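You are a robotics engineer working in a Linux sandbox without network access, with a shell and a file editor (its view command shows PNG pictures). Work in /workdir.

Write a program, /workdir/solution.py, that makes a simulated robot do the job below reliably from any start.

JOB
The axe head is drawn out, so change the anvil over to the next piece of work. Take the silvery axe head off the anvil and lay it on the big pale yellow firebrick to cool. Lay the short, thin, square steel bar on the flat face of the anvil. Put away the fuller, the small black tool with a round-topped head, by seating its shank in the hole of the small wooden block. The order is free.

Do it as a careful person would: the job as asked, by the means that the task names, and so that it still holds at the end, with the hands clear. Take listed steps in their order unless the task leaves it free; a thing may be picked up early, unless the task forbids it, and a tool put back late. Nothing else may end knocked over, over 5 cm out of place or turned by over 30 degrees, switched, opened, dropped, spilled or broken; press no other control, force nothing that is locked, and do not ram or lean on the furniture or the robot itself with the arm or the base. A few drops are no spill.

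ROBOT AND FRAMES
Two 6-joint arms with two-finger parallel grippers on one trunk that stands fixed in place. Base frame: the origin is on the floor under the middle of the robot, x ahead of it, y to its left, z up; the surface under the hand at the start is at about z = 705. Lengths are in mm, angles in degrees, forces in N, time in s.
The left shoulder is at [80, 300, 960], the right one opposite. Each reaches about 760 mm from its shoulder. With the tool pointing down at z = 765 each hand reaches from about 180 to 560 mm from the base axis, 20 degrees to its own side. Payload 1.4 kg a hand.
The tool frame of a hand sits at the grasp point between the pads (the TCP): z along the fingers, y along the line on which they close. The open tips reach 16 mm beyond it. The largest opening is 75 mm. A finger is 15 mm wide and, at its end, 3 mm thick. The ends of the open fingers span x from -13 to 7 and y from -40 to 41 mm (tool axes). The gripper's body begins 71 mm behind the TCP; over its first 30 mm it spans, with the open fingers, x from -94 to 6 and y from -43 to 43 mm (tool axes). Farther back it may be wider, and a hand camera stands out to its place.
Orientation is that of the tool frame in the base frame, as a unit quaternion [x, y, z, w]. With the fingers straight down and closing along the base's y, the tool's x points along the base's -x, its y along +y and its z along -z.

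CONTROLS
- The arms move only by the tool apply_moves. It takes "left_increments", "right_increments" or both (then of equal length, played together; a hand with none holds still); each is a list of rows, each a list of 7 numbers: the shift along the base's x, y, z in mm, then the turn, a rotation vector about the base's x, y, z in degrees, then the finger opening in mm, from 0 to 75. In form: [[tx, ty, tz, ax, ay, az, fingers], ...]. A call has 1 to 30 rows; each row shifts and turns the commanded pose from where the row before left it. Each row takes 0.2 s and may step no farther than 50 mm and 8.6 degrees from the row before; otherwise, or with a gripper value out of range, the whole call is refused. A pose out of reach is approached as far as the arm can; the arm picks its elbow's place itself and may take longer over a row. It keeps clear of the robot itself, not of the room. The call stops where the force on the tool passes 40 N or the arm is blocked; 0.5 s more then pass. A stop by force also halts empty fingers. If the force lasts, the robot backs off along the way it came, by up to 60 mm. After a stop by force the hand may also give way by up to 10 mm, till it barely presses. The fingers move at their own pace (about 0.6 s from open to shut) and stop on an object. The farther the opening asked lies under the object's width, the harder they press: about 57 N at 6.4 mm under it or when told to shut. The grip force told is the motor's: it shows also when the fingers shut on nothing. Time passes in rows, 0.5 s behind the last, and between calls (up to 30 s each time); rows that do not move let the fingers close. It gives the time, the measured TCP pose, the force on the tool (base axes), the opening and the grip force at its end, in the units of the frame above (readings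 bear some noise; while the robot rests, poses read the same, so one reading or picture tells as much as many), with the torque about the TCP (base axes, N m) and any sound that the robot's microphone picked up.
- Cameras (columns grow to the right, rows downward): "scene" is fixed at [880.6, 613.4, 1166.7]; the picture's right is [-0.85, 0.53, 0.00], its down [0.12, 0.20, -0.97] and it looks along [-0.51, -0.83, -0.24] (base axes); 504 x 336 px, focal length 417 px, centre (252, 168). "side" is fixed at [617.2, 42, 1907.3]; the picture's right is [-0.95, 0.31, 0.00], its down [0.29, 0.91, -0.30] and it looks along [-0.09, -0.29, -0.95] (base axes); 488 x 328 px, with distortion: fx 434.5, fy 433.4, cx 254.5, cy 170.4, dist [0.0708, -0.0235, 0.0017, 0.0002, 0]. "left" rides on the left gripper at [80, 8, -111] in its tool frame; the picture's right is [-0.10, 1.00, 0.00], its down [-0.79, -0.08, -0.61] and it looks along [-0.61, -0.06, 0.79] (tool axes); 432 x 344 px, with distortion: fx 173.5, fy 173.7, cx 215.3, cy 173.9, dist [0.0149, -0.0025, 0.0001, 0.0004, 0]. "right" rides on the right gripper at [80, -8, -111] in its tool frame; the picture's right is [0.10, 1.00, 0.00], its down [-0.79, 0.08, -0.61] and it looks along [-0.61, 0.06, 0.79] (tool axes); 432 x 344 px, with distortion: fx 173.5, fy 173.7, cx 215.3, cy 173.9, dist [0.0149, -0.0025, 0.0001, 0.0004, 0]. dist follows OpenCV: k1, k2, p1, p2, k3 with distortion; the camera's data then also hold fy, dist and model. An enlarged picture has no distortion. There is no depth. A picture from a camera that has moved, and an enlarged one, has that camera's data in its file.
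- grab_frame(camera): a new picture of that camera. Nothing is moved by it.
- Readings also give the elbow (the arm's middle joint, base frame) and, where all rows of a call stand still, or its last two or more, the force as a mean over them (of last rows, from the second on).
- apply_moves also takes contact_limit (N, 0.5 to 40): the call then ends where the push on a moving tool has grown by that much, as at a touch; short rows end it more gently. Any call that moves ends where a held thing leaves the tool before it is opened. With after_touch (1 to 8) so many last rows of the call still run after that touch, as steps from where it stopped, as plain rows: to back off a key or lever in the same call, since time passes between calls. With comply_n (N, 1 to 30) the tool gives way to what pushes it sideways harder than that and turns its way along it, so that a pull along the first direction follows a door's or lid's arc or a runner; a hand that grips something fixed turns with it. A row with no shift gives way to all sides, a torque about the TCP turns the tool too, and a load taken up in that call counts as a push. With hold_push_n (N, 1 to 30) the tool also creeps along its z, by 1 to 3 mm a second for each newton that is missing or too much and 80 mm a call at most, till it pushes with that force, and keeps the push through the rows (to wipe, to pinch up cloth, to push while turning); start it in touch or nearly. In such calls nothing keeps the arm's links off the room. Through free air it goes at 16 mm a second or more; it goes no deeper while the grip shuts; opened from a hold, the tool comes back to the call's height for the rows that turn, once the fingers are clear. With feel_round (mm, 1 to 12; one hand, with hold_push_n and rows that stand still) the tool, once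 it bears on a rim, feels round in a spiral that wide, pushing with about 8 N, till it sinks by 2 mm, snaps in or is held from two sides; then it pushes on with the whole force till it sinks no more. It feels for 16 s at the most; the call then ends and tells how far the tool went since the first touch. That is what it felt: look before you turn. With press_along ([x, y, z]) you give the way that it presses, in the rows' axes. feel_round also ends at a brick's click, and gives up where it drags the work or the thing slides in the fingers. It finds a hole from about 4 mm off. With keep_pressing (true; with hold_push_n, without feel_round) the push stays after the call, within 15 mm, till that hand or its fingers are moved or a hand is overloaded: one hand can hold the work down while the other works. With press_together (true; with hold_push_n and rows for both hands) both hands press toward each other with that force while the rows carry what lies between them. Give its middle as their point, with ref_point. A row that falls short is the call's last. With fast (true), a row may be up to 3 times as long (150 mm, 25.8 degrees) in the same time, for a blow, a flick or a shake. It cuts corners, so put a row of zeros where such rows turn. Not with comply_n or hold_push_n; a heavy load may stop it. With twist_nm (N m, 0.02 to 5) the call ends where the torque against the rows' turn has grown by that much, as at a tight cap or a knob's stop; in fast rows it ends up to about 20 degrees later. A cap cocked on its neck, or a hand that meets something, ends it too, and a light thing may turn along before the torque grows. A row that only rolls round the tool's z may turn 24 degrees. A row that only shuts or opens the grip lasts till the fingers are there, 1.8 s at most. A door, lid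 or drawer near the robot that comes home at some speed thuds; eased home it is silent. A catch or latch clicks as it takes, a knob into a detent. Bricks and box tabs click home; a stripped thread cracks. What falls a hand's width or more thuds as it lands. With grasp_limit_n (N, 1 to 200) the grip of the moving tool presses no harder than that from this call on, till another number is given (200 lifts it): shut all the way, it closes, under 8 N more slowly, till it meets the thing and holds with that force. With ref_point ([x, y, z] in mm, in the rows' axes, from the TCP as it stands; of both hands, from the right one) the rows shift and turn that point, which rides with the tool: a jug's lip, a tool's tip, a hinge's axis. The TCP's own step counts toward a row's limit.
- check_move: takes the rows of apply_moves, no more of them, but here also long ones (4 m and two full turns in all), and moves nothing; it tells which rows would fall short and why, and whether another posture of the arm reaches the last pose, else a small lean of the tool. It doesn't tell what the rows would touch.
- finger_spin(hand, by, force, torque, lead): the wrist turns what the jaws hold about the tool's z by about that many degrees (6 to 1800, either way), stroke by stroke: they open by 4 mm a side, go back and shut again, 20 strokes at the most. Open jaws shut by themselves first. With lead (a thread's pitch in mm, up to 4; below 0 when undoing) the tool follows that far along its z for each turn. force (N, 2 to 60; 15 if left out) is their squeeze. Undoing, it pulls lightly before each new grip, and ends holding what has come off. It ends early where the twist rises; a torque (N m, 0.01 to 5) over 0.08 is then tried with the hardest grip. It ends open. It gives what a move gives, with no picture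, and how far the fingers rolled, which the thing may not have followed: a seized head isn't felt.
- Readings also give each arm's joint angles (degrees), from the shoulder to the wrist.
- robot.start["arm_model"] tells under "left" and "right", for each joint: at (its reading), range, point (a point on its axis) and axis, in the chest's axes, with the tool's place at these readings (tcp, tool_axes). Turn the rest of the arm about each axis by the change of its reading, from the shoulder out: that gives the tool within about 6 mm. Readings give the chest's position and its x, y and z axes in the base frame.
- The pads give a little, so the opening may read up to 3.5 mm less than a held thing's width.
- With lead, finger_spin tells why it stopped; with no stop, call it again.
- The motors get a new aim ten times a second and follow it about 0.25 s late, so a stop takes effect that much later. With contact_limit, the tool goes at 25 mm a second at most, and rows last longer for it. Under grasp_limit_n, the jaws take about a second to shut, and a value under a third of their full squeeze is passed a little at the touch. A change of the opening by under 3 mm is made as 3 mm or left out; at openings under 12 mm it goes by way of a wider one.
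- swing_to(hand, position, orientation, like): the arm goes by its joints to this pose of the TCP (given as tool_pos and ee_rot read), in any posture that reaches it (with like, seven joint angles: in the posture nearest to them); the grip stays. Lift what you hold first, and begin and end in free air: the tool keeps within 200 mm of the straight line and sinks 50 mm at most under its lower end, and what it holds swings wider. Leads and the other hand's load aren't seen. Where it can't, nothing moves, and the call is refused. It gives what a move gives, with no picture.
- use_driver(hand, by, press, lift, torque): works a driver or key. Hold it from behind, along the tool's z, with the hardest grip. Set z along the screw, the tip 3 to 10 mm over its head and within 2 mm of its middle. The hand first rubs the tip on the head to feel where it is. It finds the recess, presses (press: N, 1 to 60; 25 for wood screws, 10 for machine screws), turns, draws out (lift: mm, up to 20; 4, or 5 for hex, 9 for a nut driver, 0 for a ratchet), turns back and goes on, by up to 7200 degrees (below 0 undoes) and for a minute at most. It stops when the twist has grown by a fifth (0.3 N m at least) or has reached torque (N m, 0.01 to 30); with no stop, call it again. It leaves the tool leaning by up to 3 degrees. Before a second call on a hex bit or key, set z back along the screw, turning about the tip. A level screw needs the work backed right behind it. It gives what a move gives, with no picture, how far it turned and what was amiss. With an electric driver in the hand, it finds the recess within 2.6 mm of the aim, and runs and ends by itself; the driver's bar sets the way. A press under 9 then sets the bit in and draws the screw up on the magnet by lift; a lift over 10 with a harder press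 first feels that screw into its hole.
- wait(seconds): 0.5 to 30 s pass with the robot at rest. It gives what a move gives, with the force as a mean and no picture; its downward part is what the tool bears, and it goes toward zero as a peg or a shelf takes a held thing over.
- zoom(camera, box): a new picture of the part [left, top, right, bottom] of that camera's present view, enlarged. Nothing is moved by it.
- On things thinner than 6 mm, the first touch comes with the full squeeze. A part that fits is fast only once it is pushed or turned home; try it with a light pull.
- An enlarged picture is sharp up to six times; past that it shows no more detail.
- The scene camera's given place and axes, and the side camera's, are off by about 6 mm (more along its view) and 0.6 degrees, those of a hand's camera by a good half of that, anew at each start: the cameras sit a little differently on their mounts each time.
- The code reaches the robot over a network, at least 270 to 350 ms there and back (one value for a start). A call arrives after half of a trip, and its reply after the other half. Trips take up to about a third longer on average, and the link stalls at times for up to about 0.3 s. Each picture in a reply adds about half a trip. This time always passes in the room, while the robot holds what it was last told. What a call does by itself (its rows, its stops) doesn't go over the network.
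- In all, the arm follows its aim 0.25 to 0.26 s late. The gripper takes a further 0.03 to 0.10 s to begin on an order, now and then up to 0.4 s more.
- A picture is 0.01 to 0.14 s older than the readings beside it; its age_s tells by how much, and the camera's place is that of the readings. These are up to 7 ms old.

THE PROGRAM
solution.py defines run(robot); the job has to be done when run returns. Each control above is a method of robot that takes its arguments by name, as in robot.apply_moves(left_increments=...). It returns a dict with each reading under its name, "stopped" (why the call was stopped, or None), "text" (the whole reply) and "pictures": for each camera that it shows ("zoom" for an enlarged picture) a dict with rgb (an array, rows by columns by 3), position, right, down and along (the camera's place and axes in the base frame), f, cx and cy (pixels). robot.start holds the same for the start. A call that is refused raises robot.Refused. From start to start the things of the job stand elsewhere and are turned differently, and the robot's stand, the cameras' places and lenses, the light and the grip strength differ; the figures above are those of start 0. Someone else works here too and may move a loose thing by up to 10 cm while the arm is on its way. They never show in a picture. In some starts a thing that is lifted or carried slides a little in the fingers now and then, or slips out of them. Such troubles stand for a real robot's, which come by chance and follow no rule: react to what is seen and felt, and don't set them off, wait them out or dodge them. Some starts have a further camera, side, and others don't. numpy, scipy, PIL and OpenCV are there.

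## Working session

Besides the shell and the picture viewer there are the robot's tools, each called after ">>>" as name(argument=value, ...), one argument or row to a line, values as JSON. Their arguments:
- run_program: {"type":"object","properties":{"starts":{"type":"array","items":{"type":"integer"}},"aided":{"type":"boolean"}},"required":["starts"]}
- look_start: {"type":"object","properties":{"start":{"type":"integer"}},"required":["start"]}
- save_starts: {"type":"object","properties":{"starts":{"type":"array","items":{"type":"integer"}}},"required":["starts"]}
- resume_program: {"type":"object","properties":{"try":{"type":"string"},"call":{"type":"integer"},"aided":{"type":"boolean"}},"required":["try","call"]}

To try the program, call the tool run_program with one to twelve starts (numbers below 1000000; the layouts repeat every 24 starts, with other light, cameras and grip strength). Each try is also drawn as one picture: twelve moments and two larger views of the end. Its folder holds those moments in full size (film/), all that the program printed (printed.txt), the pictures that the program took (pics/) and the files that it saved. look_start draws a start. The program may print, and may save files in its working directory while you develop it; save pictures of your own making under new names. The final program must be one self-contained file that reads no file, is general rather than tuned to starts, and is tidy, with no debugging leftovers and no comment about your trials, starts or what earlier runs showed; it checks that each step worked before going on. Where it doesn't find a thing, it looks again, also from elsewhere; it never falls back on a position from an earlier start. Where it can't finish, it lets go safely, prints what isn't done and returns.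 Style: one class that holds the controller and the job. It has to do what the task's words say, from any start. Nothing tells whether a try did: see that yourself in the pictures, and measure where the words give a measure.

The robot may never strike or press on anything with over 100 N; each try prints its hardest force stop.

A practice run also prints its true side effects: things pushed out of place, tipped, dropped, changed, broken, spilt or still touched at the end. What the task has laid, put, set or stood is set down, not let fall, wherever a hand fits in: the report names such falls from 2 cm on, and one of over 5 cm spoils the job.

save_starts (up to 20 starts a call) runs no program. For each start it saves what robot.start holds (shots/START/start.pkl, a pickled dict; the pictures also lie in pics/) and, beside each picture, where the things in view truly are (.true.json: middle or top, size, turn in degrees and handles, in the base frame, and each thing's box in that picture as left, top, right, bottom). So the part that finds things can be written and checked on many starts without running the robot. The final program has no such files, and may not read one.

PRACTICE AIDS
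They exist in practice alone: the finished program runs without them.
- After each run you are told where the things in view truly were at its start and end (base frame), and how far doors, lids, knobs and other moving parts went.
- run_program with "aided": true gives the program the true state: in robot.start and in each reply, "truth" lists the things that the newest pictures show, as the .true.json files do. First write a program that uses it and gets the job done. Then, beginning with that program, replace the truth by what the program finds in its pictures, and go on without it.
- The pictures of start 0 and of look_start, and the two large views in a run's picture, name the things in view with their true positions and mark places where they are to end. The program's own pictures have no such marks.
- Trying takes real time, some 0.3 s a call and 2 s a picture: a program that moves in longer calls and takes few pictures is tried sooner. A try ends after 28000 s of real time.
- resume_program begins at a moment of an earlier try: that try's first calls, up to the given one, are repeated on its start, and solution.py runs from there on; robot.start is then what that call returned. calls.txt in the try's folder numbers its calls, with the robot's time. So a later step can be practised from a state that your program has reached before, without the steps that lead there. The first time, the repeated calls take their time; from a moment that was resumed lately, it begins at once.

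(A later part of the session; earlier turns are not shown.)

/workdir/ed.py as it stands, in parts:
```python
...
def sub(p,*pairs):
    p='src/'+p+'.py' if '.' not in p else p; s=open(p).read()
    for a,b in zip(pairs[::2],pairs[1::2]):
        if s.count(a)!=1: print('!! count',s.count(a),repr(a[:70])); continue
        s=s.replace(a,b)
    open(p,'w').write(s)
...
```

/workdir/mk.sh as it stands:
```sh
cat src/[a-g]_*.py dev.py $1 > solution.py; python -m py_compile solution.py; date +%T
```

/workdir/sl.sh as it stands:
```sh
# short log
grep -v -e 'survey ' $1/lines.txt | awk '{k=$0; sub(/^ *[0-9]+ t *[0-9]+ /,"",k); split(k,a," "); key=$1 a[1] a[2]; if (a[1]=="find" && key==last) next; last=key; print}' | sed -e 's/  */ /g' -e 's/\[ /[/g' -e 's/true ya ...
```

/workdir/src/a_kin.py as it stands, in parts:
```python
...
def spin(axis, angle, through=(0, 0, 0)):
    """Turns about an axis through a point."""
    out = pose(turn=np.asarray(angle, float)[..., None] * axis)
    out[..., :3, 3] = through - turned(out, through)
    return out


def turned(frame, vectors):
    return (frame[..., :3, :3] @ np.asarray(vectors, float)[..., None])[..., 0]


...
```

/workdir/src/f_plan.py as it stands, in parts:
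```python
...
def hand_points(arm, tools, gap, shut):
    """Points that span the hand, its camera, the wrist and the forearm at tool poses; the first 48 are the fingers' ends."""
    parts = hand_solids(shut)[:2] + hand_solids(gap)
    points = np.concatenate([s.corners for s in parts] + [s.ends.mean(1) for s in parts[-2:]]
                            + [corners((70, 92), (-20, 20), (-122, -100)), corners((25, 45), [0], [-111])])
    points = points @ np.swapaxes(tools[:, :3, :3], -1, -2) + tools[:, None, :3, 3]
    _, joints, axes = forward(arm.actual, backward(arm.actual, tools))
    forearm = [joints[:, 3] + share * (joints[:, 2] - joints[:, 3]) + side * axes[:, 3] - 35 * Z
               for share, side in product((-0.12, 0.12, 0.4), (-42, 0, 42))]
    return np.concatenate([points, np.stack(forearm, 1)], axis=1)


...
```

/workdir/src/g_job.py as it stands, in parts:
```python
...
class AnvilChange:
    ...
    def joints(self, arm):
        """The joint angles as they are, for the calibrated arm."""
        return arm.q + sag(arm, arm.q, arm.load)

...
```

```bash
cd /workdir && cat src/b_cal.py src/c_fit.py src/e_find.py
```

```text
# ---------------------------------------------------------------- solids

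def solid(points):
    """A convex solid: its corners, face planes and the edges with the two faces beside each."""
    hull = ConvexHull(np.asarray(points, float))
    edges = [(*(set(hull.simplices[i]) & set(hull.simplices[j])), i, j)
             for i, others in enumerate(hull.neighbors) for j in others
             if i < j and dot(hull.equations[i, :3], hull.equations[j, :3]) < 0.9995]
    edges = np.array(edges)
    return Record(corners=hull.points[hull.vertices], planes=np.unique(hull.equations.round(5), axis=0),
                  ends=hull.points[edges[:, :2]], sides=hull.equations[edges[:, 2:], :3])


def corners(xs, ys, zs):
    return list(product(xs, ys, zs))


def depth_outside(solids, points):
    """How far points lie outside the nearest of some solids (negative inside)."""
    return np.min([(points @ s.planes[:, :3].T + s.planes[:, 3]).max(-1) for s in solids], axis=0)


def hidden(solids, eye, points, slack=1.0):
    """Which points are screened from the eye by solids (all in one frame)."""
    out = np.zeros(points.shape[:-1], bool)
    for s in solids:
        height = s.planes[:, :3] @ eye + s.planes[:, 3] + slack
        rate = (points - eye) @ s.planes[:, :3].T
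        meet = -height / np.where(np.abs(rate) < 1e-9, 1e-9, rate)
        enter, leave = np.where(rate < 0, meet, 0).max(-1), np.where(rate < 0, 1, meet).min(-1)
        out |= np.maximum(enter, 0) < np.minimum(leave, 1)
    return out


def hand_solids(gap):
    """The gripper in its tool frame: finger tips, finger roots, slides, body and wrist."""
    sections = [(16, -9, 3.5), (-6, -17, 8), (-34, -40, 17), (-58, -90, 33), (-74, -94, 33)]
    parts = [solid([p for z, x, thick in pair for p in corners((x, 7), (side * gap / 2, side * (gap / 2 + thick)), [z])])
             for pair in zip(sections, sections[1:]) for side in (-1, 1)]
    return parts + [solid(corners((-94, 8), (-46, 46), (-101, -66))), solid(corners((-80, -8), (-36, 36), (-200, -101)))]


# ---------------------------------------------------------------- pictures

def view_from(picture, camera):
    """A pinhole view from a camera pose whose axes are the picture's right, down and along."""
    rgb, f, centre = picture["rgb"], float(picture["f"]), np.array([picture["cx"], picture["cy"]], float)
    if picture.get("dist") is not None:
        lens = np.array([[f, 0, centre[0]], [0, f, centre[1]], [0, 0, 1]])
        real = lens.copy()
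        real[1, 1] = picture.get("fy", f)
        maps = cv2.initUndistortRectifyMap(real, np.array(picture["dist"], float), None, lens, rgb.shape[1::-1], cv2.CV_32FC1)
        rgb = cv2.remap(rgb, *maps, cv2.INTER_CUBIC, borderMode=cv2.BORDER_REPLICATE)
    tone = np.log(rgb.astype(np.float32) + 12)
    return Record(rgb=rgb, tone=tone, soft=cv2.GaussianBlur(tone, (0, 0), 0.5 + f / 600), f=f, centre=centre, pose=camera)


def reported_camera(picture):
    axes = np.column_stack([picture[k] for k in ("right", "down", "along")])
    return pose(picture["position"], Rotation.from_matrix(axes).as_rotvec(degrees=True))


def project(view, points):
    local = (points - view.pose[:3, 3]) @ view.pose[:3, :3]
    return view.f * local[..., :2] / np.maximum(local[..., 2:], 1e-3) + view.centre


def sight_lines(view, pixels):
    """Unit rays through pixels, in the camera's axes."""
    return unit(np.concatenate([(pixels - view.centre) / view.f, np.ones(pixels.shape[:-1] + (1,))], -1))


def sample(image, pixels):
    """Bilinear samples of an image at pixels of any shape; zero outside it."""
    flat = np.clip(pixels.reshape(-1, 2), -1e4, 1e4).astype(np.float32)
    padded = np.resize(flat, (len(flat) // 1024 + 1, 1024, 2))
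    values = cv2.remap(image, padded, None, cv2.INTER_LINEAR)
    return values.reshape((-1,) + image.shape[2:])[:len(flat)].reshape(pixels.shape[:-1] + image.shape[2:])


def shadow_of(view, solids, frame):
    """The pixels that solids cover."""
    mask = np.zeros(view.rgb.shape[:2], np.uint8)
    for s in solids:
        points = placed(frame, s.corners)
        if ((points - view.pose[:3, 3]) @ view.pose[:3, 2]).min() > 5:
            cv2.fillConvexPoly(mask, cv2.convexHull(np.int32(project(view, points) * 8)), 1, shift=3)
    return mask


def clear_of(view, solids, frame):
    """The pixels that are well clear of solids."""
    return 1 - cv2.dilate(shadow_of(view, solids, frame), np.ones((2 * int(view.f * 0.015) + 1,) * 2)).astype(np.float32)


def find_features(view):
    grey = np.uint8(255 * (cv2.cvtColor(view.rgb, cv2.COLOR_RGB2GRAY) / 255) ** 0.6)
    sift = cv2.SIFT_create(900, contrastThreshold=0.008, edgeThreshold=8, enable_precise_upscale=True)
    spots, marks = sift.detectAndCompute(grey, np.uint8(view.clear > 0.5))
    if len(spots) < 2:
        return np.zeros((0, 3)), np.zeros((0, 128), np.float32)
    return sight_lines(view, np.array([s.pt for s in spots])), np.sqrt(marks / marks.sum(1, keepdims=True))


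def match_features(a, b, gate):
    """Pairs of rays that show the same spot, agreeing with the known poses within a gate (radians)."""
    if min(len(a.rays), len(b.rays)) < 10:
        return np.zeros((0, 2, 3))
    likeness = a.marks @ b.marks.T
    best = likeness.argmax(1)
    second, first = np.sqrt(np.maximum(2 - 2 * np.partition(likeness, -2, axis=1)[:, -2:], 1e-9)).T
    keep = (first < 0.8 * second) & (likeness.argmax(0)[best] == np.arange(len(best)))
    pairs = np.stack([a.rays[keep], b.rays[best[keep]]], 1)
    pairs = pairs[np.abs(ray_misses(pairs, a.pose, b.pose)) < gate]
    if len(pairs) < 10:
        return pairs[:0]
    if gate > 0.02:
        flat = pairs[..., :2] / pairs[..., 2:]
        _, good = cv2.findEssentialMat(flat[:, 0].copy(), flat[:, 1].copy(), np.eye(3), cv2.USAC_MAGSAC, 0.999, 0.006)
        pairs = pairs[:0] if good is None or good.sum() < 10 else pairs[good.ravel() > 0]
    return pairs[::len(pairs) // 120 + 1]


def ray_misses(pairs, a, b):
    """The angles by which pairs of rays from cameras a and b miss each other."""
    ray_a, ray_b, line = turned(a, pairs[:, 0]), turned(b, pairs[:, 1]), unit(b[..., :3, 3] - a[..., :3, 3])
    normal_a, normal_b = np.cross(ray_a, line), np.cross(ray_b, line)
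    return dot(normal_a, ray_b) / np.sqrt(dot(normal_a, normal_a) + dot(normal_b, normal_b) + 1e-9)


# ---------------------------------------------------------------- arm calibration

def corrected(arm):
    """The arm with its calibrated joint offsets; its home place is taken to be as read."""
    actual = Record(at=arm.at - arm.error[:6], points=arm.points, axes=arm.axes, tool=arm.tool)
    shift = (forward(arm, arm.home)[0] - forward(actual, arm.home)[0])[:3, 3] * (X + Y)
    actual.points, actual.wrist, actual.tool = arm.points + shift, arm.wrist + shift, pose(shift) @ arm.tool
    return actual


def extra_torques(arm, q, load):
    return gravity_torques(arm, q, load) - gravity_torques(arm, arm.home, 0.0)


def sag(arm, q, load):
    return arm.error[6:12] * extra_torques(arm, q, load)


def commands_for(arm, q, load):
    """The poses to command so that the soft joints come to given angles under a load."""
    droop = JOINT_GIVE * (gravity_torques(arm, q, load) - gravity_torques(arm, q, 0.0))
    return forward(arm, np.clip(q - droop - sag(arm, q, load), *(arm.limits + [1.5, -1.5]).T))[0]


def station_cameras(arm):
    """True camera poses at the arm's picture stations, and how the errors and the slack move them."""
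    q, slack, mount, load = (np.array([getattr(view, k) for view in arm.stations]) for k in ("q", "slack", "mount", "load"))
    tool, points, axes = forward(corrected(arm), q + sag(arm, q, load) + slack)
    cameras = tool @ mount @ pose(arm.error[12:15], arm.error[15:])
    by_joint = np.concatenate([np.cross(np.radians(axes), cameras[:, None, :3, 3] - points), axes], -1)
    chain = np.zeros((len(q), 6, len(arm.error) + 6 * len(q)))
    for i, (camera, joints, torques) in enumerate(zip(cameras, by_joint, extra_torques(arm, q, load))):
        chain[i, :, :18] = np.hstack([joints.T, joints.T * torques, np.kron(np.eye(2), camera[:3, :3])])
        chain[i, :, 18 + 6 * i:24 + 6 * i] = joints.T
    return cameras, chain.reshape(6 * len(q), -1)


def calibrate(arm, scales):
    """Adjust the arm's errors till the matched features meet, at shrinking robust scales (radians)."""
    size = 6 * len(arm.stations)
    weight = np.concatenate([ERROR_SPREAD, np.full(size, SLACK_SPREAD)]) ** -2.0
    first, second = arm.links.T
    columns = np.column_stack([6 * first[:, None] + np.arange(6), 6 * second[:, None] + np.arange(6)])
    for scale in scales if len(arm.pairs) else ():
        cameras, chain = station_cameras(arm)
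        misses = ray_misses(arm.pairs, cameras[first], cameras[second])
        slopes = np.zeros((len(misses), 12))
        for k, step in enumerate(np.eye(6) * 1e-3):
            moved = nudged(cameras, step)
            slopes[:, k] = (ray_misses(arm.pairs, moved[first], cameras[second]) - misses) * 1e3
            slopes[:, 6 + k] = (ray_misses(arm.pairs, cameras[first], moved[second]) - misses) * 1e3
        trusted = slopes * (0.25 / (scale * (1 + (misses / scale / 1.5) ** 2)) ** 2)[:, None]
        normal = np.bincount((columns[:, :, None] * size + columns[:, None]).ravel(),
                             (trusted[:, :, None] * slopes[:, None]).ravel(), size * size).reshape(size, size)
        pull = np.bincount(columns.ravel(), (trusted * misses[:, None]).ravel(), size)
        state = np.concatenate([arm.error - ERROR_GUESS] + [s.slack for s in arm.stations])
        state -= np.linalg.solve(chain.T @ normal @ chain + np.diag(weight), chain.T @ pull + weight * state)
        arm.error = ERROR_GUESS + state[:18]
        for station, slack in zip(arm.stations, state[18:].reshape(-1, 6)):
            station.slack = slack
    arm.actual = corrected(arm)
    for view, camera in zip(arm.stations, station_cameras(arm)[0]):
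        view.pose = camera


# ---------------------------------------------------------------- fitting shapes to pictures

def shape_from(parts, piece):
    """A shape of convex parts, with its outer edges cut into short pieces."""
    pieces = []
    for part in parts:
        others = [p for p in parts if p is not part]
        for (a, b), sides in zip(part.ends, part.sides):
            count = max(1, round(np.linalg.norm(b - a) / piece))
            for share in (np.arange(count) + 0.5) / count:
                if not others or depth_outside(others, a + share * (b - a)) > 0.2:
                    pieces.append([a + share * (b - a), (b - a) / count, *sides])
    pieces = np.array(pieces)
    return Record(parts=parts, middles=pieces[:, 0], runs=pieces[:, 1], sides=pieces[:, 2:],
                  corners=np.concatenate([p.corners for p in parts]))


def outline(shape, frame, view, screens):
    """The edge pieces that a view shows, with their pixel normals pointing outward."""
    eye = placed(inverse(frame), view.pose[:3, 3])
    facing = dot(shape.sides, (eye - shape.middles)[:, None]) > 0
    rim = facing.sum(1) == 1
    keep = rim | facing.all(1) & (dot(shape.sides[:, 0], shape.sides[:, 1]) < 0.7)
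    keep[keep] = ~hidden(shape.parts, eye, shape.middles[keep], 0.3)
    points = placed(frame, shape.middles[keep])
    pixels = project(view, points)
    seen = sample(view.clear, pixels) > 0.9
    for other in screens:
        back = inverse(other.frame)
        seen &= ~hidden(other.shape.body, placed(back, view.pose[:3, 3]), placed(back, points + 4 * unit(view.pose[:3, 3] - points)), 0)
    keep[keep] = seen
    points, pixels = points[seen], pixels[seen]
    runs = project(view, points + turned(frame, shape.runs[keep])) - pixels
    normals = unit(runs[:, ::-1] * [1, -1])
    outward = project(view, points + turned(frame, shape.sides[keep].sum(1))) - pixels
    scale = view.f / np.maximum((points - view.pose[:3, 3]) @ view.pose[:3, 2], 5)
    return Record(points=points, pixels=pixels, runs=runs, rim=rim[keep], scale=scale, lengths=np.linalg.norm(runs, axis=1) / scale,
                  normals=normals * np.where(dot(normals, outward) < 0, -1, 1)[:, None])


def profiles(image, edge, offsets):
    """An image across each edge piece, averaged along the piece."""
    across = edge.pixels[:, None] + offsets[..., None] * edge.normals[:, None]
    return sample(image, across[:, :, None] + edge.runs[:, None, None] * np.linspace(-0.4, 0.4, 4)[:, None]).mean(2)


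def nearest_steps(view, edge, reach):
    """How far (pixels) from each piece the picture's tone steps, and how clearly (0 to 1)."""
    step = np.maximum(reach * edge.scale / 6, 0.7)
    tones = profiles(view.tone, edge, step[:, None] * np.arange(-8, 9))
    rise = np.linalg.norm(tones[:, 2:] - tones[:, :-2], axis=-1)
    best = 1 + (rise * np.exp(-np.linspace(-1, 1, 15) ** 2))[:, 1:-1].argmax(1)
    left, peak, right = (rise[np.arange(len(best)), best + k] for k in (-1, 0, 1))
    fine = np.clip((right - left) / np.maximum(4 * peak - 2 * left - 2 * right, 1e-6), -1, 1)
    return (best - 7 + fine) * step, peak ** 2 / (peak ** 2 + 0.15 ** 2)


def fit_pose(shape, frame, views, spread, reaches, screens=()):
    """Move a shape onto the edges in the views; spread says how freely it shifts and turns."""
    start, moved, normal = frame, np.zeros(6), np.diag(np.asarray(spread, float) ** -2)
    for reach in reaches:
        slopes, gaps, weights, lengths, slack = [], [], [], [], []
        for view in views:
            edge = outline(shape, frame, view, screens)
            gap, clarity = nearest_steps(view, edge, reach)
            push = np.column_stack([edge.normals, -dot(edge.normals, edge.pixels - view.centre) / view.f]) @ view.pose[:3, :3].T
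            slopes.append(np.hstack([push, np.radians(np.cross(edge.points - frame[:3, 3], push))]))
            gaps.append(gap / edge.scale)
            weights.append(clarity)
            lengths.append(edge.lengths * np.where(edge.rim, 1, 0.4))
            slack.append(0.5 + 0.7 / edge.scale)
        slopes, gaps, weights, lengths, slack = map(np.concatenate, (slopes, gaps, weights, lengths, slack))
        change = np.zeros(6)
        for tolerance in (reach, reach / 2, reach / 4):
            misfit = (gaps - slopes @ change) / np.maximum(tolerance, slack)
            trust = weights * lengths / 10 / slack ** 2 / (1 + misfit ** 2) ** 2
            change = np.linalg.solve(normal + (slopes.T * trust) @ slopes, slopes.T @ (trust * gaps) - normal @ moved)
        moved += change
        frame = nudged(start, moved)
    return frame


# ---------------------------------------------------------------- finding things

def grid(low, high, step, height=0.0):
    xs, ys = np.meshgrid(np.arange(low[0], high[0], step), np.arange(low[1], high[1], step), indexing="ij")
    return np.stack([xs, ys, np.full(xs.shape, height)], -1)


def bench_tone(views):
    points = grid((200, -450), (650, 450), 10.0, BENCH_Z)
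    tones = [sample(v.tone, pixels)[sample(v.clear, pixels) > 0.9] for v in views for pixels in [project(v, points)]]
    return np.median(np.concatenate(tones), axis=0)


def likeness(view, colour):
    """How well each pixel fits a colour, anywhere between its shaded and its lit forms, which may be burnt out."""
    to_colour = np.array([(0, 1, 0), (1, -1, -1), (0, 0, 1)])
    forms = np.linspace(colour[:-2], colour[1:-1], 7).reshape(-1, 3)
    forms = np.minimum(forms @ np.linalg.inv(to_colour) + view.bench, np.log(255 + 12))
    scaled = np.float32(to_colour / colour[-1])
    misfit = np.min([cv2.transform(view.soft - form, scaled.T) ** 2 @ np.ones(3, np.float32) for form in np.float32(forms)], axis=0)
    return 1 / (1 + (misfit / 4) ** 2)


def blobs(shape, views, likes, points, allowed, count):
    """The places and yaws on a level grid at which a patch of the thing's size and colour stands out."""
    step = points[1, 0, 0] - points[0, 0, 0]
    total, weight = np.zeros((2,) + points.shape[:2], np.float32)
    for view, like in zip(views, likes):
        pixels = project(view, points + Z * shape.size[2] * shape.bulk)
        seen = sample(view.clear, pixels) * (view.f / np.linalg.norm(points - view.pose[:3, 3], axis=-1))
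        total, weight = total + seen * sample(like, pixels), weight + seen
    picture = np.float32(total / (weight + 0.05))
    half = step * np.ceil((np.linalg.norm(shape.size[:2]) / 2 + 25) / step)
    around = grid((-half, -half), (half + 1, half + 1), step)
    yaws, answers = np.arange(0, 180, max(4, 800 / shape.size[0])), []
    for yaw in yaws:
        outside = (np.abs(turned(spin(Z, -yaw), around)) - shape.size / 2)[..., :2].max(-1)
        core, rim = np.clip(0.5 - outside / step, 0, 1), np.abs(outside - 15) < 9
        answers.append(cv2.filter2D(picture, -1, np.float32(core / core.sum() - rim / rim.sum())))
    best = np.max(answers, axis=0) * allowed
    peaks = np.argwhere(best == ndimage.maximum_filter(best, int(40 / step)))
    peaks = peaks[np.argsort(-best[tuple(peaks.T)])[:count]]
    return [(points[i, j], yaws[np.argmax([a[i, j] for a in answers])]) for i, j in peaks if best[i, j] > 0.05]


def contrasts(view, like, edge, pixels):
    """How far edge pieces, put at pixels, have the thing's colour inside and, on its rim, another outside."""
    across = edge.normals * np.maximum(2.5 * edge.scale, 1.3)[:, None]
    step = np.linalg.norm(sample(view.soft, pixels - across) - sample(view.soft, pixels + across), axis=-1)
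    step, outside = step / (step + 0.2), sample(like, pixels + across)
    return sample(like, pixels - across) * np.where(edge.rim, (1 - outside + 2 * step) / 3, outside * step)


def weakest_side(edge, support):
    """The support of an outline, in which a short side that has none counts as much as a long one."""
    sides = np.exp(6 * (edge.normals @ turned(spin(Z, np.arange(0, 360, 45)), X)[:, :2].T - 1))
    sides *= (edge.lengths * edge.rim)[:, None]
    weights = np.minimum(sides.sum(0), 12) + 1e-9
    return weights.sum() / (weights / (support @ sides / (sides.sum(0) + 1e-9) + 0.15)).sum(-1) - 0.15


def ratings(shape, frame, views, likes, shifts, screens, sharp=False):
    """How well the views show a shape at a pose, for each of some shifts; sharp also asks for exact edges.

    The screens are other things: they may hide the shape, and it can't lie inside them.
    """
    total, weight, longest = np.zeros(len(shifts)), 1e-6, 0.0
    for view, like in zip(views, likes):
        edge = outline(shape, frame, view, screens)
        if edge.rim.any():
            support = contrasts(view, like, edge, project(view, edge.points + shifts[:, None]))
            creases = 0.45 + 1.4 * (support @ (edge.lengths * ~edge.rim) + 4) / (edge.lengths @ ~edge.rim + 10)
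            if sharp:
                creases = np.maximum(creases, 0.9)
                gap, clarity = nearest_steps(view, edge, 2)
                support = np.sqrt(support * clarity / (1 + (gap / (0.6 * edge.scale + 0.7)) ** 2))
            pixels = (edge.lengths * edge.scale) @ edge.rim
            total, weight = total + pixels * weakest_side(edge, support) * creases, weight + pixels
            longest = max(longest, edge.lengths @ edge.rim)
    enough = shape.size.max() * (1.3 if len(views) > 1 else 0.5)  # a single close view may show the thing end on
    room = room_at(screens, placed(frame, shape.probes) + shifts[:, None], NO_FLOOR).min(1)
    return total / weight * min(longest / enough, 1) * np.clip(room / 8 + 2, 0, 1)


def fits_from(shape, guesses, views, shifts, spread, screens, likes=None, count=8):
    """Fits of a shape, the best first, from guesses (pose and weight) that may each be off by any of some shifts."""
    likes, starts, fits = likes or [likeness(view, shape.colour) for view in views], [], []
    for frame, weight in guesses:
        scores = ratings(shape, frame, views, likes, shifts, screens) * weight
        for _ in range(int(np.clip(4 * count / len(guesses), 1, 3))):
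            starts.append((scores.max(), weight, pose(shifts[scores.argmax()]) @ frame))
            scores[np.linalg.norm(shifts - shifts[scores.argmax()], axis=1) < 7] = -1
    for _, weight, frame in sorted(starts, key=lambda start: -start[0])[:count]:
        frame = fit_pose(shape, frame, views, spread, (6, 5, 4, 3, 2), screens)
        fits.append(Record(frame=frame, score=weight * ratings(shape, frame, views, likes, np.zeros((1, 3)), screens, True)[0]))
    return sorted(fits, key=lambda fit: -fit.score)


def fit_in_hand(shape, held, view, screens):
    """How a thing sits in the fingers, all in the tool's frame; the more it has slid, the more outline has to show it."""
    guesses, best, most = [(spin(Y, turn) @ held, 1) for turn in range(-80, 81, 8)], held, 0
    for fit in fits_from(shape, guesses, [view], shifts_across(view, 12) * (X + Z), IN_HAND, screens, count=40):
        edge, slide = outline(shape, fit.frame, view, screens), fit.frame @ inverse(held)
        moved = np.linalg.norm(turn_between(held, fit.frame)) + 3 * np.linalg.norm(slide[:3, 3])
        evidence = (fit.score - 0.35) * (edge.lengths @ edge.rim) - 15 * np.log1p(moved / 15)
        if fit.score > SURE and evidence > most:
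            best, most = fit.frame, evidence
    return best


def best_of(fits):
    return max(fits, key=lambda fit: fit.score, default=Record(score=0))


def shifts_within(reach):
    return grid((-reach, -reach), (reach + 1, reach + 1), 4.0).reshape(-1, 3)


def shifts_across(view, reach):
    return turned(view.pose, shifts_within(reach))


def search(shape, views, floors, screens, count):
    """Fits of a thing resting on one of some floors, the best first.

    A floor is a level grid with its mask, the thing's rests on it, how freely a fit may leave these, and
    places to try whatever their colour.
    """
    likes, fits = [likeness(view, shape.colour) for view in views], []
    for points, allowed, rests, spread, places in floors:
        for place, yaw in places or blobs(shape, views, likes, points, allowed, count):
            sharpness = [sample(v.clear, project(v, place)) * v.f / np.linalg.norm(v.pose[:3, 3] - place) for v in views]
            best, plain = np.argsort(sharpness)[-4:], not places and spread == RESTING and shape.size[0] > 2 * shape.size[1]
            guesses = [(pose(place, (yaw + turn) * Z) @ rest, 0.92 if i else 1)
                       for turn in range(0, shape.period, 180 if plain else 12) for i, rest in enumerate(rests)]
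            fits += fits_from(shape, guesses, [views[i] for i in best], shifts_within(20 if plain else 36), spread,
                              screens, [likes[i] for i in best])[:1]
    return sorted(fits, key=lambda fit: -fit.score)
```

```bash
cd /workdir && cat g2.py p2.py p8.py ed.py && cp -r src src_bak_1110
```

```text
exec(open('b1.py').read().split("\nif __name__")[0])
np.set_printoptions(precision=0,suppress=True,linewidth=200)
log,d=loadlog(sys.argv[1])
for i,(n,k,r) in enumerate(d['calls'],1):
    if any(a<=i<=b for a,b in [map(int,s.split('-')) for s in sys.argv[2:]]) and n=='apply_moves':
        e=[e for e in log if e.call<=i][-1]; j=job_at(e); h=int('left_increments' in k); arm=j.arms[h]; arm.error=d['arms'][h].error; arm.actual=corrected(arm); j.note(r)
        T=j.tool(arm); P=hand_points(arm,T[None],arm.gap,arm.gap)[0]; rows=np.array(k[arm.name+'_increments'])
        print(i,len(rows),'q',arm.q,'tool',T[:3,3],'z',(T[:3,2]*100),'sum',rows.sum(0)[:6],'F',np.array(r[arm.name+'_contact_force']),[(o.name,round(x.min()),int(x.argmin())) for o in j.others() for x in [room_at([o],P,NO_FLOOR)] if x.min()<25 and o.name!='bar'],(r['stopped'] or '')[30:90])
print(len(P))
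exec(open('p1.py').read().split("if __name__")[0])
def job_for(run):
    R,L=load(run); T={}
    for v in R.views[::-1]: T.update(v.truth)
    F=true_frames(T); V=[v for v in R.views if v.tag=='survey']; b=bench_tone(V)
    F['tin']=pose([*T['quench oil tin']['centre'][:2],705]); F['tub']=pose([*T['borax tub']['centre'][:2],776])
    for v in V: v.bench=b
    st=pickle.load(open(f'shots/{run[9:]}/start.pkl','rb')); j=J(Record(start=st))
    for k,t in j.things.items(): t.frame=F[k]
    j.unknown=carve(V,j.others()); j.arms[0].survey=V
    return j
if __name__=='__main__':
  for run in [RUNS[0],RUNS[1],RUNS[4]]:
    j=job_for(run); print(run,j.brick.frame[:3,3])
    for t in (j.axe,j.bar,j.fuller):
        for _ in range(3):
            if show(j,t)[1] in (None,True): break
exec(open('p2.py').read().split("\nif __name__")[0])
import copy
rng=np.random.default_rng(int(sys.argv[1]))
def grasps(alongs,rolls,yaws,op):
    return np.array([pose(a*X+(op/2+2)*abs(np.sin(np.radians(r)))*Z,y*Z)@spin(X,r)@pose(11*Z)@spin(Y,an)@spin(Z,f) for a,r,y,an,f in product(alongs,rolls,yaws,range(110,251,5),(0,180))])
R=range(-28,29,7); R2=(-28,-14,0,14,28)
sets=dict(mid=(grasps([0],[0],[0],44),44),now=(grasps([0,-55,55],R,[0],44),44),end=(grasps([0,-40,40,-72,72],R2,[0],44),44),yaw=(grasps([-72,72],R2,[-24,24],44),44),
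  op32=(grasps([0,-40,40,-72,72],R2,[0],32),32),yaw40=(grasps([-72,72],R2,[-40,40],44),44))
for run in [RUNS[int(a)] for a in sys.argv[2:]]:
    j=job_for(run); j.axe.frame=j.brick.frame@pose(64*Z); F0=j.bar.frame; res=[]; sh=j.bar.shape
    pts=np.array([(x,y,0) for x in range(-85,86,10) for y in (-6,6)])
    while len(res)<70:
        r=rng.uniform(50,100); F=nudged(F0,np.array([*(turned(spin(Z,rng.random()*360),r*X)),0,0,rng.uniform(-10,10)]))
        p=placed(F,pts); b=j.brick.frame[:3,3]
        if room_at(j.others(j.bar),p+[0,0,10]).min()<5 or ((p[:,0]-b[0]+495)-(p[:,1]-b[1]-141)).max()>1235: continue
        j.bar.frame=nudged(F,np.array([*rng.normal(0,3,2),0,0,0,0])); r=[]
        for G,op in sets.values(): sh.opening=op; r.append(j.strain(j.arms[0],j.bar,j.bar.frame@G).min())
        res.append(r)
    res=np.array(res); print(run,list(sets)); print((res<99).mean(0).round(2).tolist(),'cum',(np.minimum.accumulate(res,1)<99).mean(0).round(2).tolist(),flush=True)
import sys
def sub(p,*pairs):
    p='src/'+p+'.py' if '.' not in p else p; s=open(p).read()
    for a,b in zip(pairs[::2],pairs[1::2]):
        if s.count(a)!=1: print('!! count',s.count(a),repr(a[:70])); continue
        s=s.replace(a,b)
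    open(p,'w').write(s)
def cut(p,a,b,new):
    p='src/'+p+'.py' if '.' not in p else p; s=open(p).read(); i=s.index(a); j=s.index(b,i) if b else len(s); open(p,'w').write(s[:i]+new+s[j:])
```

```bash
cd /workdir && (python p2.py > /tmp/p2_before.txt 2>&1 &) ; sleep 1; python - <<'E'
from ed import *
sub('f_plan','''    forearm = [joints[:, 3] + share * (joints[:, 2] - joints[:, 3]) + side * axes[:, 3] - 35 * Z
               for share, side in product((-0.12, 0.12, 0.4), (-42, 0, 42))]
    return np.concatenate([points, np.stack(forearm, 1)], axis=1)
''','''    motor = [joints[:, 4] + along * axes[:, 4] + turned(spin(axes[:, 4], turn), 33 * axes[:, 3])
             for along, turn in product((10, 40), range(0, 360, 45))]
    forearm = [joints[:, 3] + share * (joints[:, 2] - joints[:, 3]) + side * axes[:, 3] - 35 * Z
               for share, side in product((-0.12, 0.12, 0.4), (-42, 0, 42))]
    return np.concatenate([points, np.stack(motor + forearm, 1)], axis=1)
''','its camera, the wrist and the forearm','its camera, the wrist\'s motor and the forearm')
E
sleep 5; sh mk.sh; python g2.py runs/026_start21 75-78 84-84 99-102 125-127 144-146; cat /tmp/p2_before.txt
```

```text
11:05:25Traceback (most recent call last):
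  File "/workdir/g2.py", line 3, in <module>
    log,d=loadlog(sys.argv[1])
          ~~~~~~~^^^^^^^^^^^^^
  File "<string>", line 3, in loadlog
FileNotFoundError: [Errno 2] No such file or directory: 'runs/runs/026_start21/log.pkl'
```

```bash
cd /workdir && cat b1.py; python g2.py 026_start21 75-78 84-84 99-102 125-127 144-146; cat /tmp/p2_before.txt
```

```text
# replay logged finds:  python b1.py [glob] [-v]
exec(open('lv.py').read().split("if __name__")[0]); exec(open('src/g_job.py').read())
NAMES=dict(tin='quench oil tin',tub='lid',brick='yellow firebrick',block='hole in the wooden block',anvil='anvil face',bar='short square bar',fuller='bottom fuller',axe='axe head forging')
class J(AnvilChange):
    def report(s,*a): pass
ST=pickle.load(open('shots/3/start.pkl','rb'))
def runs(pat): return [r.split('/')[1] for p in pat.split(',') for r in sorted(glob.glob(f'runs/{p}/log.pkl'))]
def job_at(e):
    j=J(Record(start=ST))
    for k,t in e.things.items(): j.things[k].frame=t.frame
    return j
def tilt(F): return np.degrees(np.arccos(np.clip(F[2,2],-1,1)))
if __name__=='__main__':
    S={}; ims=[]; only=[a for a in sys.argv[2:] if a in NAMES]
    for r in runs(sys.argv[1]):
        log,_=loadlog(r); seen=set(); touched=set()
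        for e in log:
            if e.what=='grasp': touched.add(e.name)
            if e.what not in('find','survey') or (e.call,e.name) in seen or e.name in('block','anvil') or only and e.name not in only: continue
            seen.add((e.call,e.name)); j=job_at(e); t=j.things[e.name]; t.touched=e.name in touched; T=e.truth.get(NAMES[e.name])
            if T is None: continue
            c=np.array(T['centre']); near=None
            if e.what=='find':
                v=e.views[-1]; d=unit(v.pose[:3,2]); p=project(v,c)
                if not all(sample(v.clear,project(v,c))>.5 for v in e.views[-1:]): continue
                near=c+[8,-8,0]
            f=j.sightings(t,e.views,near); ok=[x for x in f if np.linalg.norm((x.middle-c)[:2])<(12 if near is not None else 28) and abs(x.middle[2]-c[2])<13 and (e.name!='fuller' or abs(tilt(x.frame)-T['tilt'])<12)]
            good=max([x.score for x in ok],default=0); bad=max([x.score for x in f if all(x is not o for o in ok)],default=0)
            S.setdefault((e.what,e.name),[]).append((good,bad))
            if good<.45 and e.name!='tin' or bad>good-.08:
                print(r,e.call,e.what,e.name,f'good {good:.2f} bad {bad:.2f}',f[0].middle-c if f else '',f'tilt {tilt(f[0].frame):.0f}/{T["tilt"]}' if f else '')
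                if near is not None and f: e.score=f[0].score; ims.append(pic(e,-1,1.8,f[0].frame))
    for k,v in S.items(): v=np.array(v); print(k,len(v),'good',np.percentile(v[:,0],[0,10,50]),'bad',np.percentile(v[:,1],[50,90,100]))
    if ims: montage(ims[:15],5,'pics/a.png')
76 17 q [-18.  71.  48.  40. 123.  44.] tool [ 577. -527.  753.] z [  6. -61. -79.] sum [  1. -23. -62.  -0.   0.   0.] F [1. 1. 1.] [('tin', 12, 53)] 
77 28 q [-19.  74.  44.  40. 122.  42.] tool [ 580. -538.  738.] z [  6. -61. -79.] sum [  1. -14. -23.  -0.  -0.   0.] F [ 3. -1. -0.] [('block', 21, 127), ('tin', 13, 53)]  the arm was blocked; the commanded pose is now the measured
84 30 q [-16.  70.  56.  36. 125.  49.] tool [ 562. -511.  728.] z [  2. -62. -78.] sum [-0. 74. -4.  1.  0. -0.] F [ 3. -9. -2.] [('block', 9, 125), ('tin', 13, 81)] 
100 17 q [-12.  60.  65.  40. 125.  56.] tool [ 553. -464.  770.] z [  3. -61. -79.] sum [  2. -23. -58.  -0.  -0.   0.] F [-8.  2.  6.] [] 
101 29 q [-13.  62.  63.  36. 124.  54.] tool [ 571. -480.  766.] z [  8. -62. -78.] sum [  0. -14. -23.  -0.  -0.   0.] F [ 2. -1.  0.] [('tin', 20, 53)] : the arm was blocked; the commanded pose is now the measure
125 7 q [-19.  64.  68.  22. 115.  25.] tool [ 560. -522.  728.] z [ 18. -53. -83.] sum [ 4. -4. 19. -1. -1. -1.] F [ 3. -1. -2.] [('block', 11, 127), ('tin', 9, 102)] 
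126 27 q [-16.  67.  60.  30. 115.  29.] tool [ 571. -499.  732.] z [ 15. -51. -85.] sum [24. 25. -2.  0. -0. -0.] F [-12.   2.   1.] [('block', 20, 127), ('anvil', 19, 82)] 
127 3 q [-16.  66.  61.  29. 115.  29.] tool [ 570. -499.  729.] z [ 16. -51. -85.] sum [-14.  -2.  -1.   1.   2.  -0.] F [ 7. -3. -2.] [('block', 17, 127), ('anvil', 19, 82)] 
144 7 q [-16.  65.  62.  38. 111.  34.] tool [ 542. -472.  728.] z [  5. -41. -91.] sum [ 6. -3. 18. -1. -1.  0.] F [-3.  1. -1.] [] 
145 30 q [-16.  70.  50.  57. 111.  34.] tool [ 518. -463.  747.] z [-11. -37. -92.] sum [22.  0. -2.  0.  0. -0.] F [-20.   5.   5.] [] 
146 8 q [-16.  70.  48.  60. 112.  36.] tool [ 514. -465.  752.] z [-14. -38. -92.] sum [ 2. -0.  0. -0. -0.  0.] F [ 8. -2. -1.] [('tin', 23, 81)]  the arm was blocked (forearm on something outside); the com
155
```

```bash
cd /workdir && sed -i 's/x.min()<25 and/x.min()<int(os.environ.get("R",25)) and/; 1a import os' g2.py && R=70 python g2.py 026_start21 76-77 100-101 126-126 145-146; cat /tmp/p2_before.txt; head -c 1500 lv.py; sh sl.sh runs/026_start21 150 | grep -v -e 'miss False' -e ' goal ' -e lag | sed -n 15,75p
```

```text
76 17 q [-18.  71.  48.  40. 123.  44.] tool [ 577. -527.  753.] z [  6. -61. -79.] sum [  1. -23. -62.  -0.   0.   0.] F [1. 1. 1.] [('block', 28, 127), ('anvil', 29, 117), ('tin', 12, 53)] 
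77 28 q [-19.  74.  44.  40. 122.  42.] tool [ 580. -538.  738.] z [  6. -61. -79.] sum [  1. -14. -23.  -0.  -0.   0.] F [ 3. -1. -0.] [('block', 21, 127), ('anvil', 26, 90), ('tin', 13, 53)]  the arm was blocked; the commanded pose is now the measured
100 17 q [-12.  60.  65.  40. 125.  56.] tool [ 553. -464.  770.] z [  3. -61. -79.] sum [  2. -23. -58.  -0.  -0.   0.] F [-8.  2.  6.] [('block', 46, 47), ('anvil', 27, 77), ('tin', 26, 53), ('axe', 67, 124)] 
101 29 q [-13.  62.  63.  36. 124.  54.] tool [ 571. -480.  766.] z [  8. -62. -78.] sum [  0. -14. -23.  -0.  -0.   0.] F [ 2. -1.  0.] [('block', 38, 127), ('anvil', 27, 82), ('tin', 20, 53)] : the arm was blocked; the commanded pose is now the measure
126 27 q [-16.  67.  60.  30. 115.  29.] tool [ 571. -499.  732.] z [ 15. -51. -85.] sum [24. 25. -2.  0. -0. -0.] F [-12.   2.   1.] [('block', 20, 127), ('anvil', 19, 82), ('tin', 33, 102)] 
145 30 q [-16.  70.  50.  57. 111.  34.] tool [ 518. -463.  747.] z [-11. -37. -92.] sum [22.  0. -2.  0.  0. -0.] F [-20.   5.   5.] [('block', 39, 63), ('anvil', 33, 90), ('tub', 57, 85), ('tin', 27, 81)] 
146 8 q [-16.  70.  48.  60. 112.  36.] tool [ 514. -465.  752.] z [-14. -38. -92.] sum [ 2. -0.  0. -0. -0.  0.] F [ 8. -2. -1.] [('block', 43, 63), ('anvil', 32, 90), ('tub', 54, 85), ('tin', 23, 81)]  the arm was blocked (forearm on something outside); the com
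155
exec(open('ld.py').read())
def loadlog(run):
    d=pickle.load(open(f'runs/{run}/log.pkl','rb')); out=[]
    for what,name,F,score,views,truth,call,frames in d['log']:
        for v in views:
            if not hasattr(v,'tone'): v.tone=np.log(v.rgb.astype(np.float32)+12); v.soft=cv2.GaussianBlur(v.tone,(0,0),.5+v.f/600); v.clear=v.clear.astype(np.float32); v.past_hand=vars(v).get('past_hand',v.clear).astype(np.float32)
        things={k:Record(name=k,shape=KINDS[k],frame=f) for k,f in frames.items() if f is not None}
        out.append(Record(what=what,name=name,frame=F,score=score,views=views,truth=truth,call=call,things=things,others=[t for k,t in things.items() if k!=name]))
    return out,d
def pic(e,i=-1,box=None,F=None):
    v=Record(**vars(e.views[i]))
    if e.what=='held': v.clear=v.past_hand
    im=draw(v,[(KINDS[e.name],e.frame if F is None else F)],box); im=cv2.resize(im,(432,344) if box is None else (344,344),interpolation=cv2.INTER_AREA)
    cv2.putText(im,f'{e.call} {e.what} {e.name} {e.score:.2f}',(4,16),0,.5,(0,255,255),1); return im
if __name__=='__main__':
    ims=[]
    for a in sys.argv[1:]:
        if '_' in a: log,_=loadlog(a); continue
        c,*n=a.split(':'); e=[e for e in log if e.call==int(c) and e.views and (not n or n[0] in (e.name,e.what))][0]
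        ims+=[pic(e,i) for i in range(len(e.views))][-2:]
    montage(ims,4,'pics/a.png')
 62 t 244 rec bar [577. -455.9 711.6] y 134 t 0 s 0.79 err [-3. -2.9 0.6] T -45 t 0
 arrive [5.1 -0.3 0.9]
 65 t 256 rec bar [574.8 -458.6 711.9] y 134 t 0 s 0.08 err [1.8 77.4 0.9] T -45 t 0
 72 t 274 find bar [570. -539.4 708. ] y 134 t 0 s 0.85 err [-3. -3.4 -3. ] T -45 t 0
 72 t 274 plan right bar [572.3 -538.5 727.1] y 121 t 143 s 16.61 ch [-0. -0. 5.4] [12.8 -2.5 -21.9]
 75 t 294 rec bar [570.6 -542.4 711.3] y 134 t 0 s 1.03 err [-2.4 -6.4 0.3] T -45 t 0
 arrive [7.1 4.2 10.9]
 STOP 77 'stopped in row 9 (right hand): the arm was blocked; the commanded pose is now the measured'
 79 t 303 rec bar [569.9 -542.6 710.8] y 134 t 0 s 0.78 err [-3.1 -6.6 -0.2] T -45 t 0
 81 t 311 grasp bar [572.5 -542.7 709.7] y 134 t 0 s 0.00 gaps [23.8, 75.0]
 draw [0. 72. 0.] 2.7656636422449337
 miss True [-4.2 0.4 -3.9 0.3 0.8 0.1]
 95 t 356 find bar [553.3 -516.7 709.4] y 107 t 0 s 0.94 err [-2.7 -3.7 -1.6] T -72 t 0
 95 t 356 plan right bar [543.7 -477.8 727.1] y 116 t 143 s 16.08 ch [40. -0. 5.4] [13. -0. -0.]
 99 t 378 rec bar [554. -518.1 712.8] y 108 t 0 s 0.59 err [-2. -5.1 1.8] T -72 t 0
 arrive [26.4 -0.9 38. ]
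 miss True [-4. -0.5 0.4 -0. 0.5 -0.1]
 STOP 101 'stopped in row 13 (right hand): the arm was blocked; the commanded pose is now the measure'
115 t 436 find bar [553.2 -516.3 710. ] y 107 t 0 s 1.01 err [-2.8 -3.3 -1. ] T -72 t 0
115 t 436 plan right bar [555.1 -514.8 727.1] y 137 t 148 s 16.37 ch [-0. -0. 5.4] [12.8 2.5 21.9]
118 t 454 rec bar [554.8 -518.4 710.8] y 108 t 0 s 0.65 err [-1.2 -5.4 -0.2] T -72 t 0
 arrive [4.6 -3.3 1.5]
121 t 466 rec bar [555.3 -518.6 710.3] y 108 t 0 s 1.07 err [-0.7 -5.6 -0.7] T -72 t 0
123 t 474 grasp bar [558.9 -522. 710.6] y 108 t 1 s 0.00 gaps [24.0, 75.0]
 draw [24. 24. 0.] 1.3813254803637154
134 t 506 find bar [563.2 -500. 706.9] y 129 t 0 s 0.90 err [0.2 -4. -4.1] T -51 t 0
134 t 506 plan right bar [540.2 -467.2 727.1] y 133 t 156 s 15.47 ch [40. -0. 5.4] [13. -0. 0.]
137 t 524 rec bar [561. -501.8 710.5] y 128 t 0 s 0.60 err [-2. -5.8 -0.5] T -51 t 0
 arrive [3.8 -1.7 2. ]
140 t 535 rec bar [560.3 -502.4 710.4] y 128 t 0 s 0.59 err [-2.7 -6.4 -0.6] T -51 t 0
142 t 543 grasp bar [567.5 -504.5 711. ] y 128 t 1 s 0.00 gaps [24.0, 75.0]
 draw [24. 0. 0.] 1.1784256700319622
 miss True [1.8 2.6 -2.9 0.6 -0.8 1. ]
 STOP 146 'stopped in row 6 (right hand): the arm was blocked (forearm on something outside); the com'
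160 t 610 find bar [530.6 -497. 707.6] y 125 t 0 s 0.81 err [-0.4 -4. -3.4] T -54 t 0
160 t 610 plan right bar [508.8 -462.3 727.1] y 150 t 164 s 16.31 ch [40. -0. 5.4] [12.8 2.5 21.9]
163 t 629 rec bar [528.5 -493.7 703.2] y 125 t 0 s 0.67 err [-2.5 -0.7 -7.8] T -54 t 0
 arrive [5.3 -1.1 8.6]
166 t 640 rec bar [527.5 -494.3 702.8] y 125 t 0 s 0.47 err [-3.5 -1.3 -8.2] T -54 t 0
168 t 648 grasp bar [536.7 -495.4 710.1] y 125 t 1 s 0.00 gaps [24.0, 75.0]
 draw [0. 0. 0.] 20.0
178 t 671 find bar [543.6 -488.6 704.8] y 147 t 0 s 0.59 err [0.6 -4.6 -6.2] T -33 t 0
178 t 671 plan right bar [544.9 -486.5 727.1] y 154 t 148 s 14.06 ch [0. -0. 5.4] [13. 0. 0.]
181 t 689 rec bar [537. -488.1 695.9] y 147 t 0 s 0.54 err [-6. -4.1 -15.1] T -33 t 0
 arrive [3.7 1.9 14.5]
184 t 701 rec bar [537.6 -490.6 700.6] y 146 t 0 s 0.41 err [-5.4 -6.6 -10.4] T -33 t 0
 STOP 185 'stopped in row 1 (right hand): the force on the tool passed its limit at 40 N (the reading'
187 t 710 grasp bar [547.7 -490.1 707.5] y 147 t 2 s 0.00 gaps [24.0, 75.0]
 draw [0. 0. 0.] 20.0
 miss True [0.1 -0.6 -4.1 0.2 0.1 -0.4]
200 t 748 find bar [544.8 -488.3 708. ] y 146 t 0 s 0.63 err [-1.2 -3.3 -3. ] T -33 t 0
200 t 748 plan right bar [544.8 -488.3 722. ] y 146 t 155 s 13.80 ch [0. -0. 0.] [-0. -0. 0.]
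203 t 767 rec bar [546.4 -489.4 709.1] y 146 t 0 s 0.53 err [0.4 -4.4 -1.9] T -33 t 0
 arrive [3.8 -1.5 3.2]
206 t 779 rec bar [546. -489.7 708.9] y 146 t 0 s 0.57 err [0. -4.7 -2.1] T -33 t 0
208 t 786 grasp bar [552.1 -492.4 712.3] y 146 t 2 s 0.00 gaps [24.2, 75.0]
212 t 794 held bar [542. -489. 737.6] y 146 t 1 s 0.00 err [-1. -4. 1.6] T -33 t 0 ch [0.4 -0.2 -1.8] [-0.2 1.9 -0. ]
 side step [15. 0. 0.]
215 t 808 held bar [671.2 -339.3 1027.8] y 179 t 22 s 0.00 err [5.2 -1.3 0.8] T 0 t 22 ch [-0.4 -0.5 0.4] [0.1 -0.2 0.1]
220 t 833 laid bar [671.5 -339.2 932.4] y 180 t 16 s 0.00 gaps [11.4, 75.0]
229 t 852 find bar [668.1 -338.5 924.2] y 0 t 0 s 0.91 err [3.1 -3.5 -1.8] T 1 t 0
```

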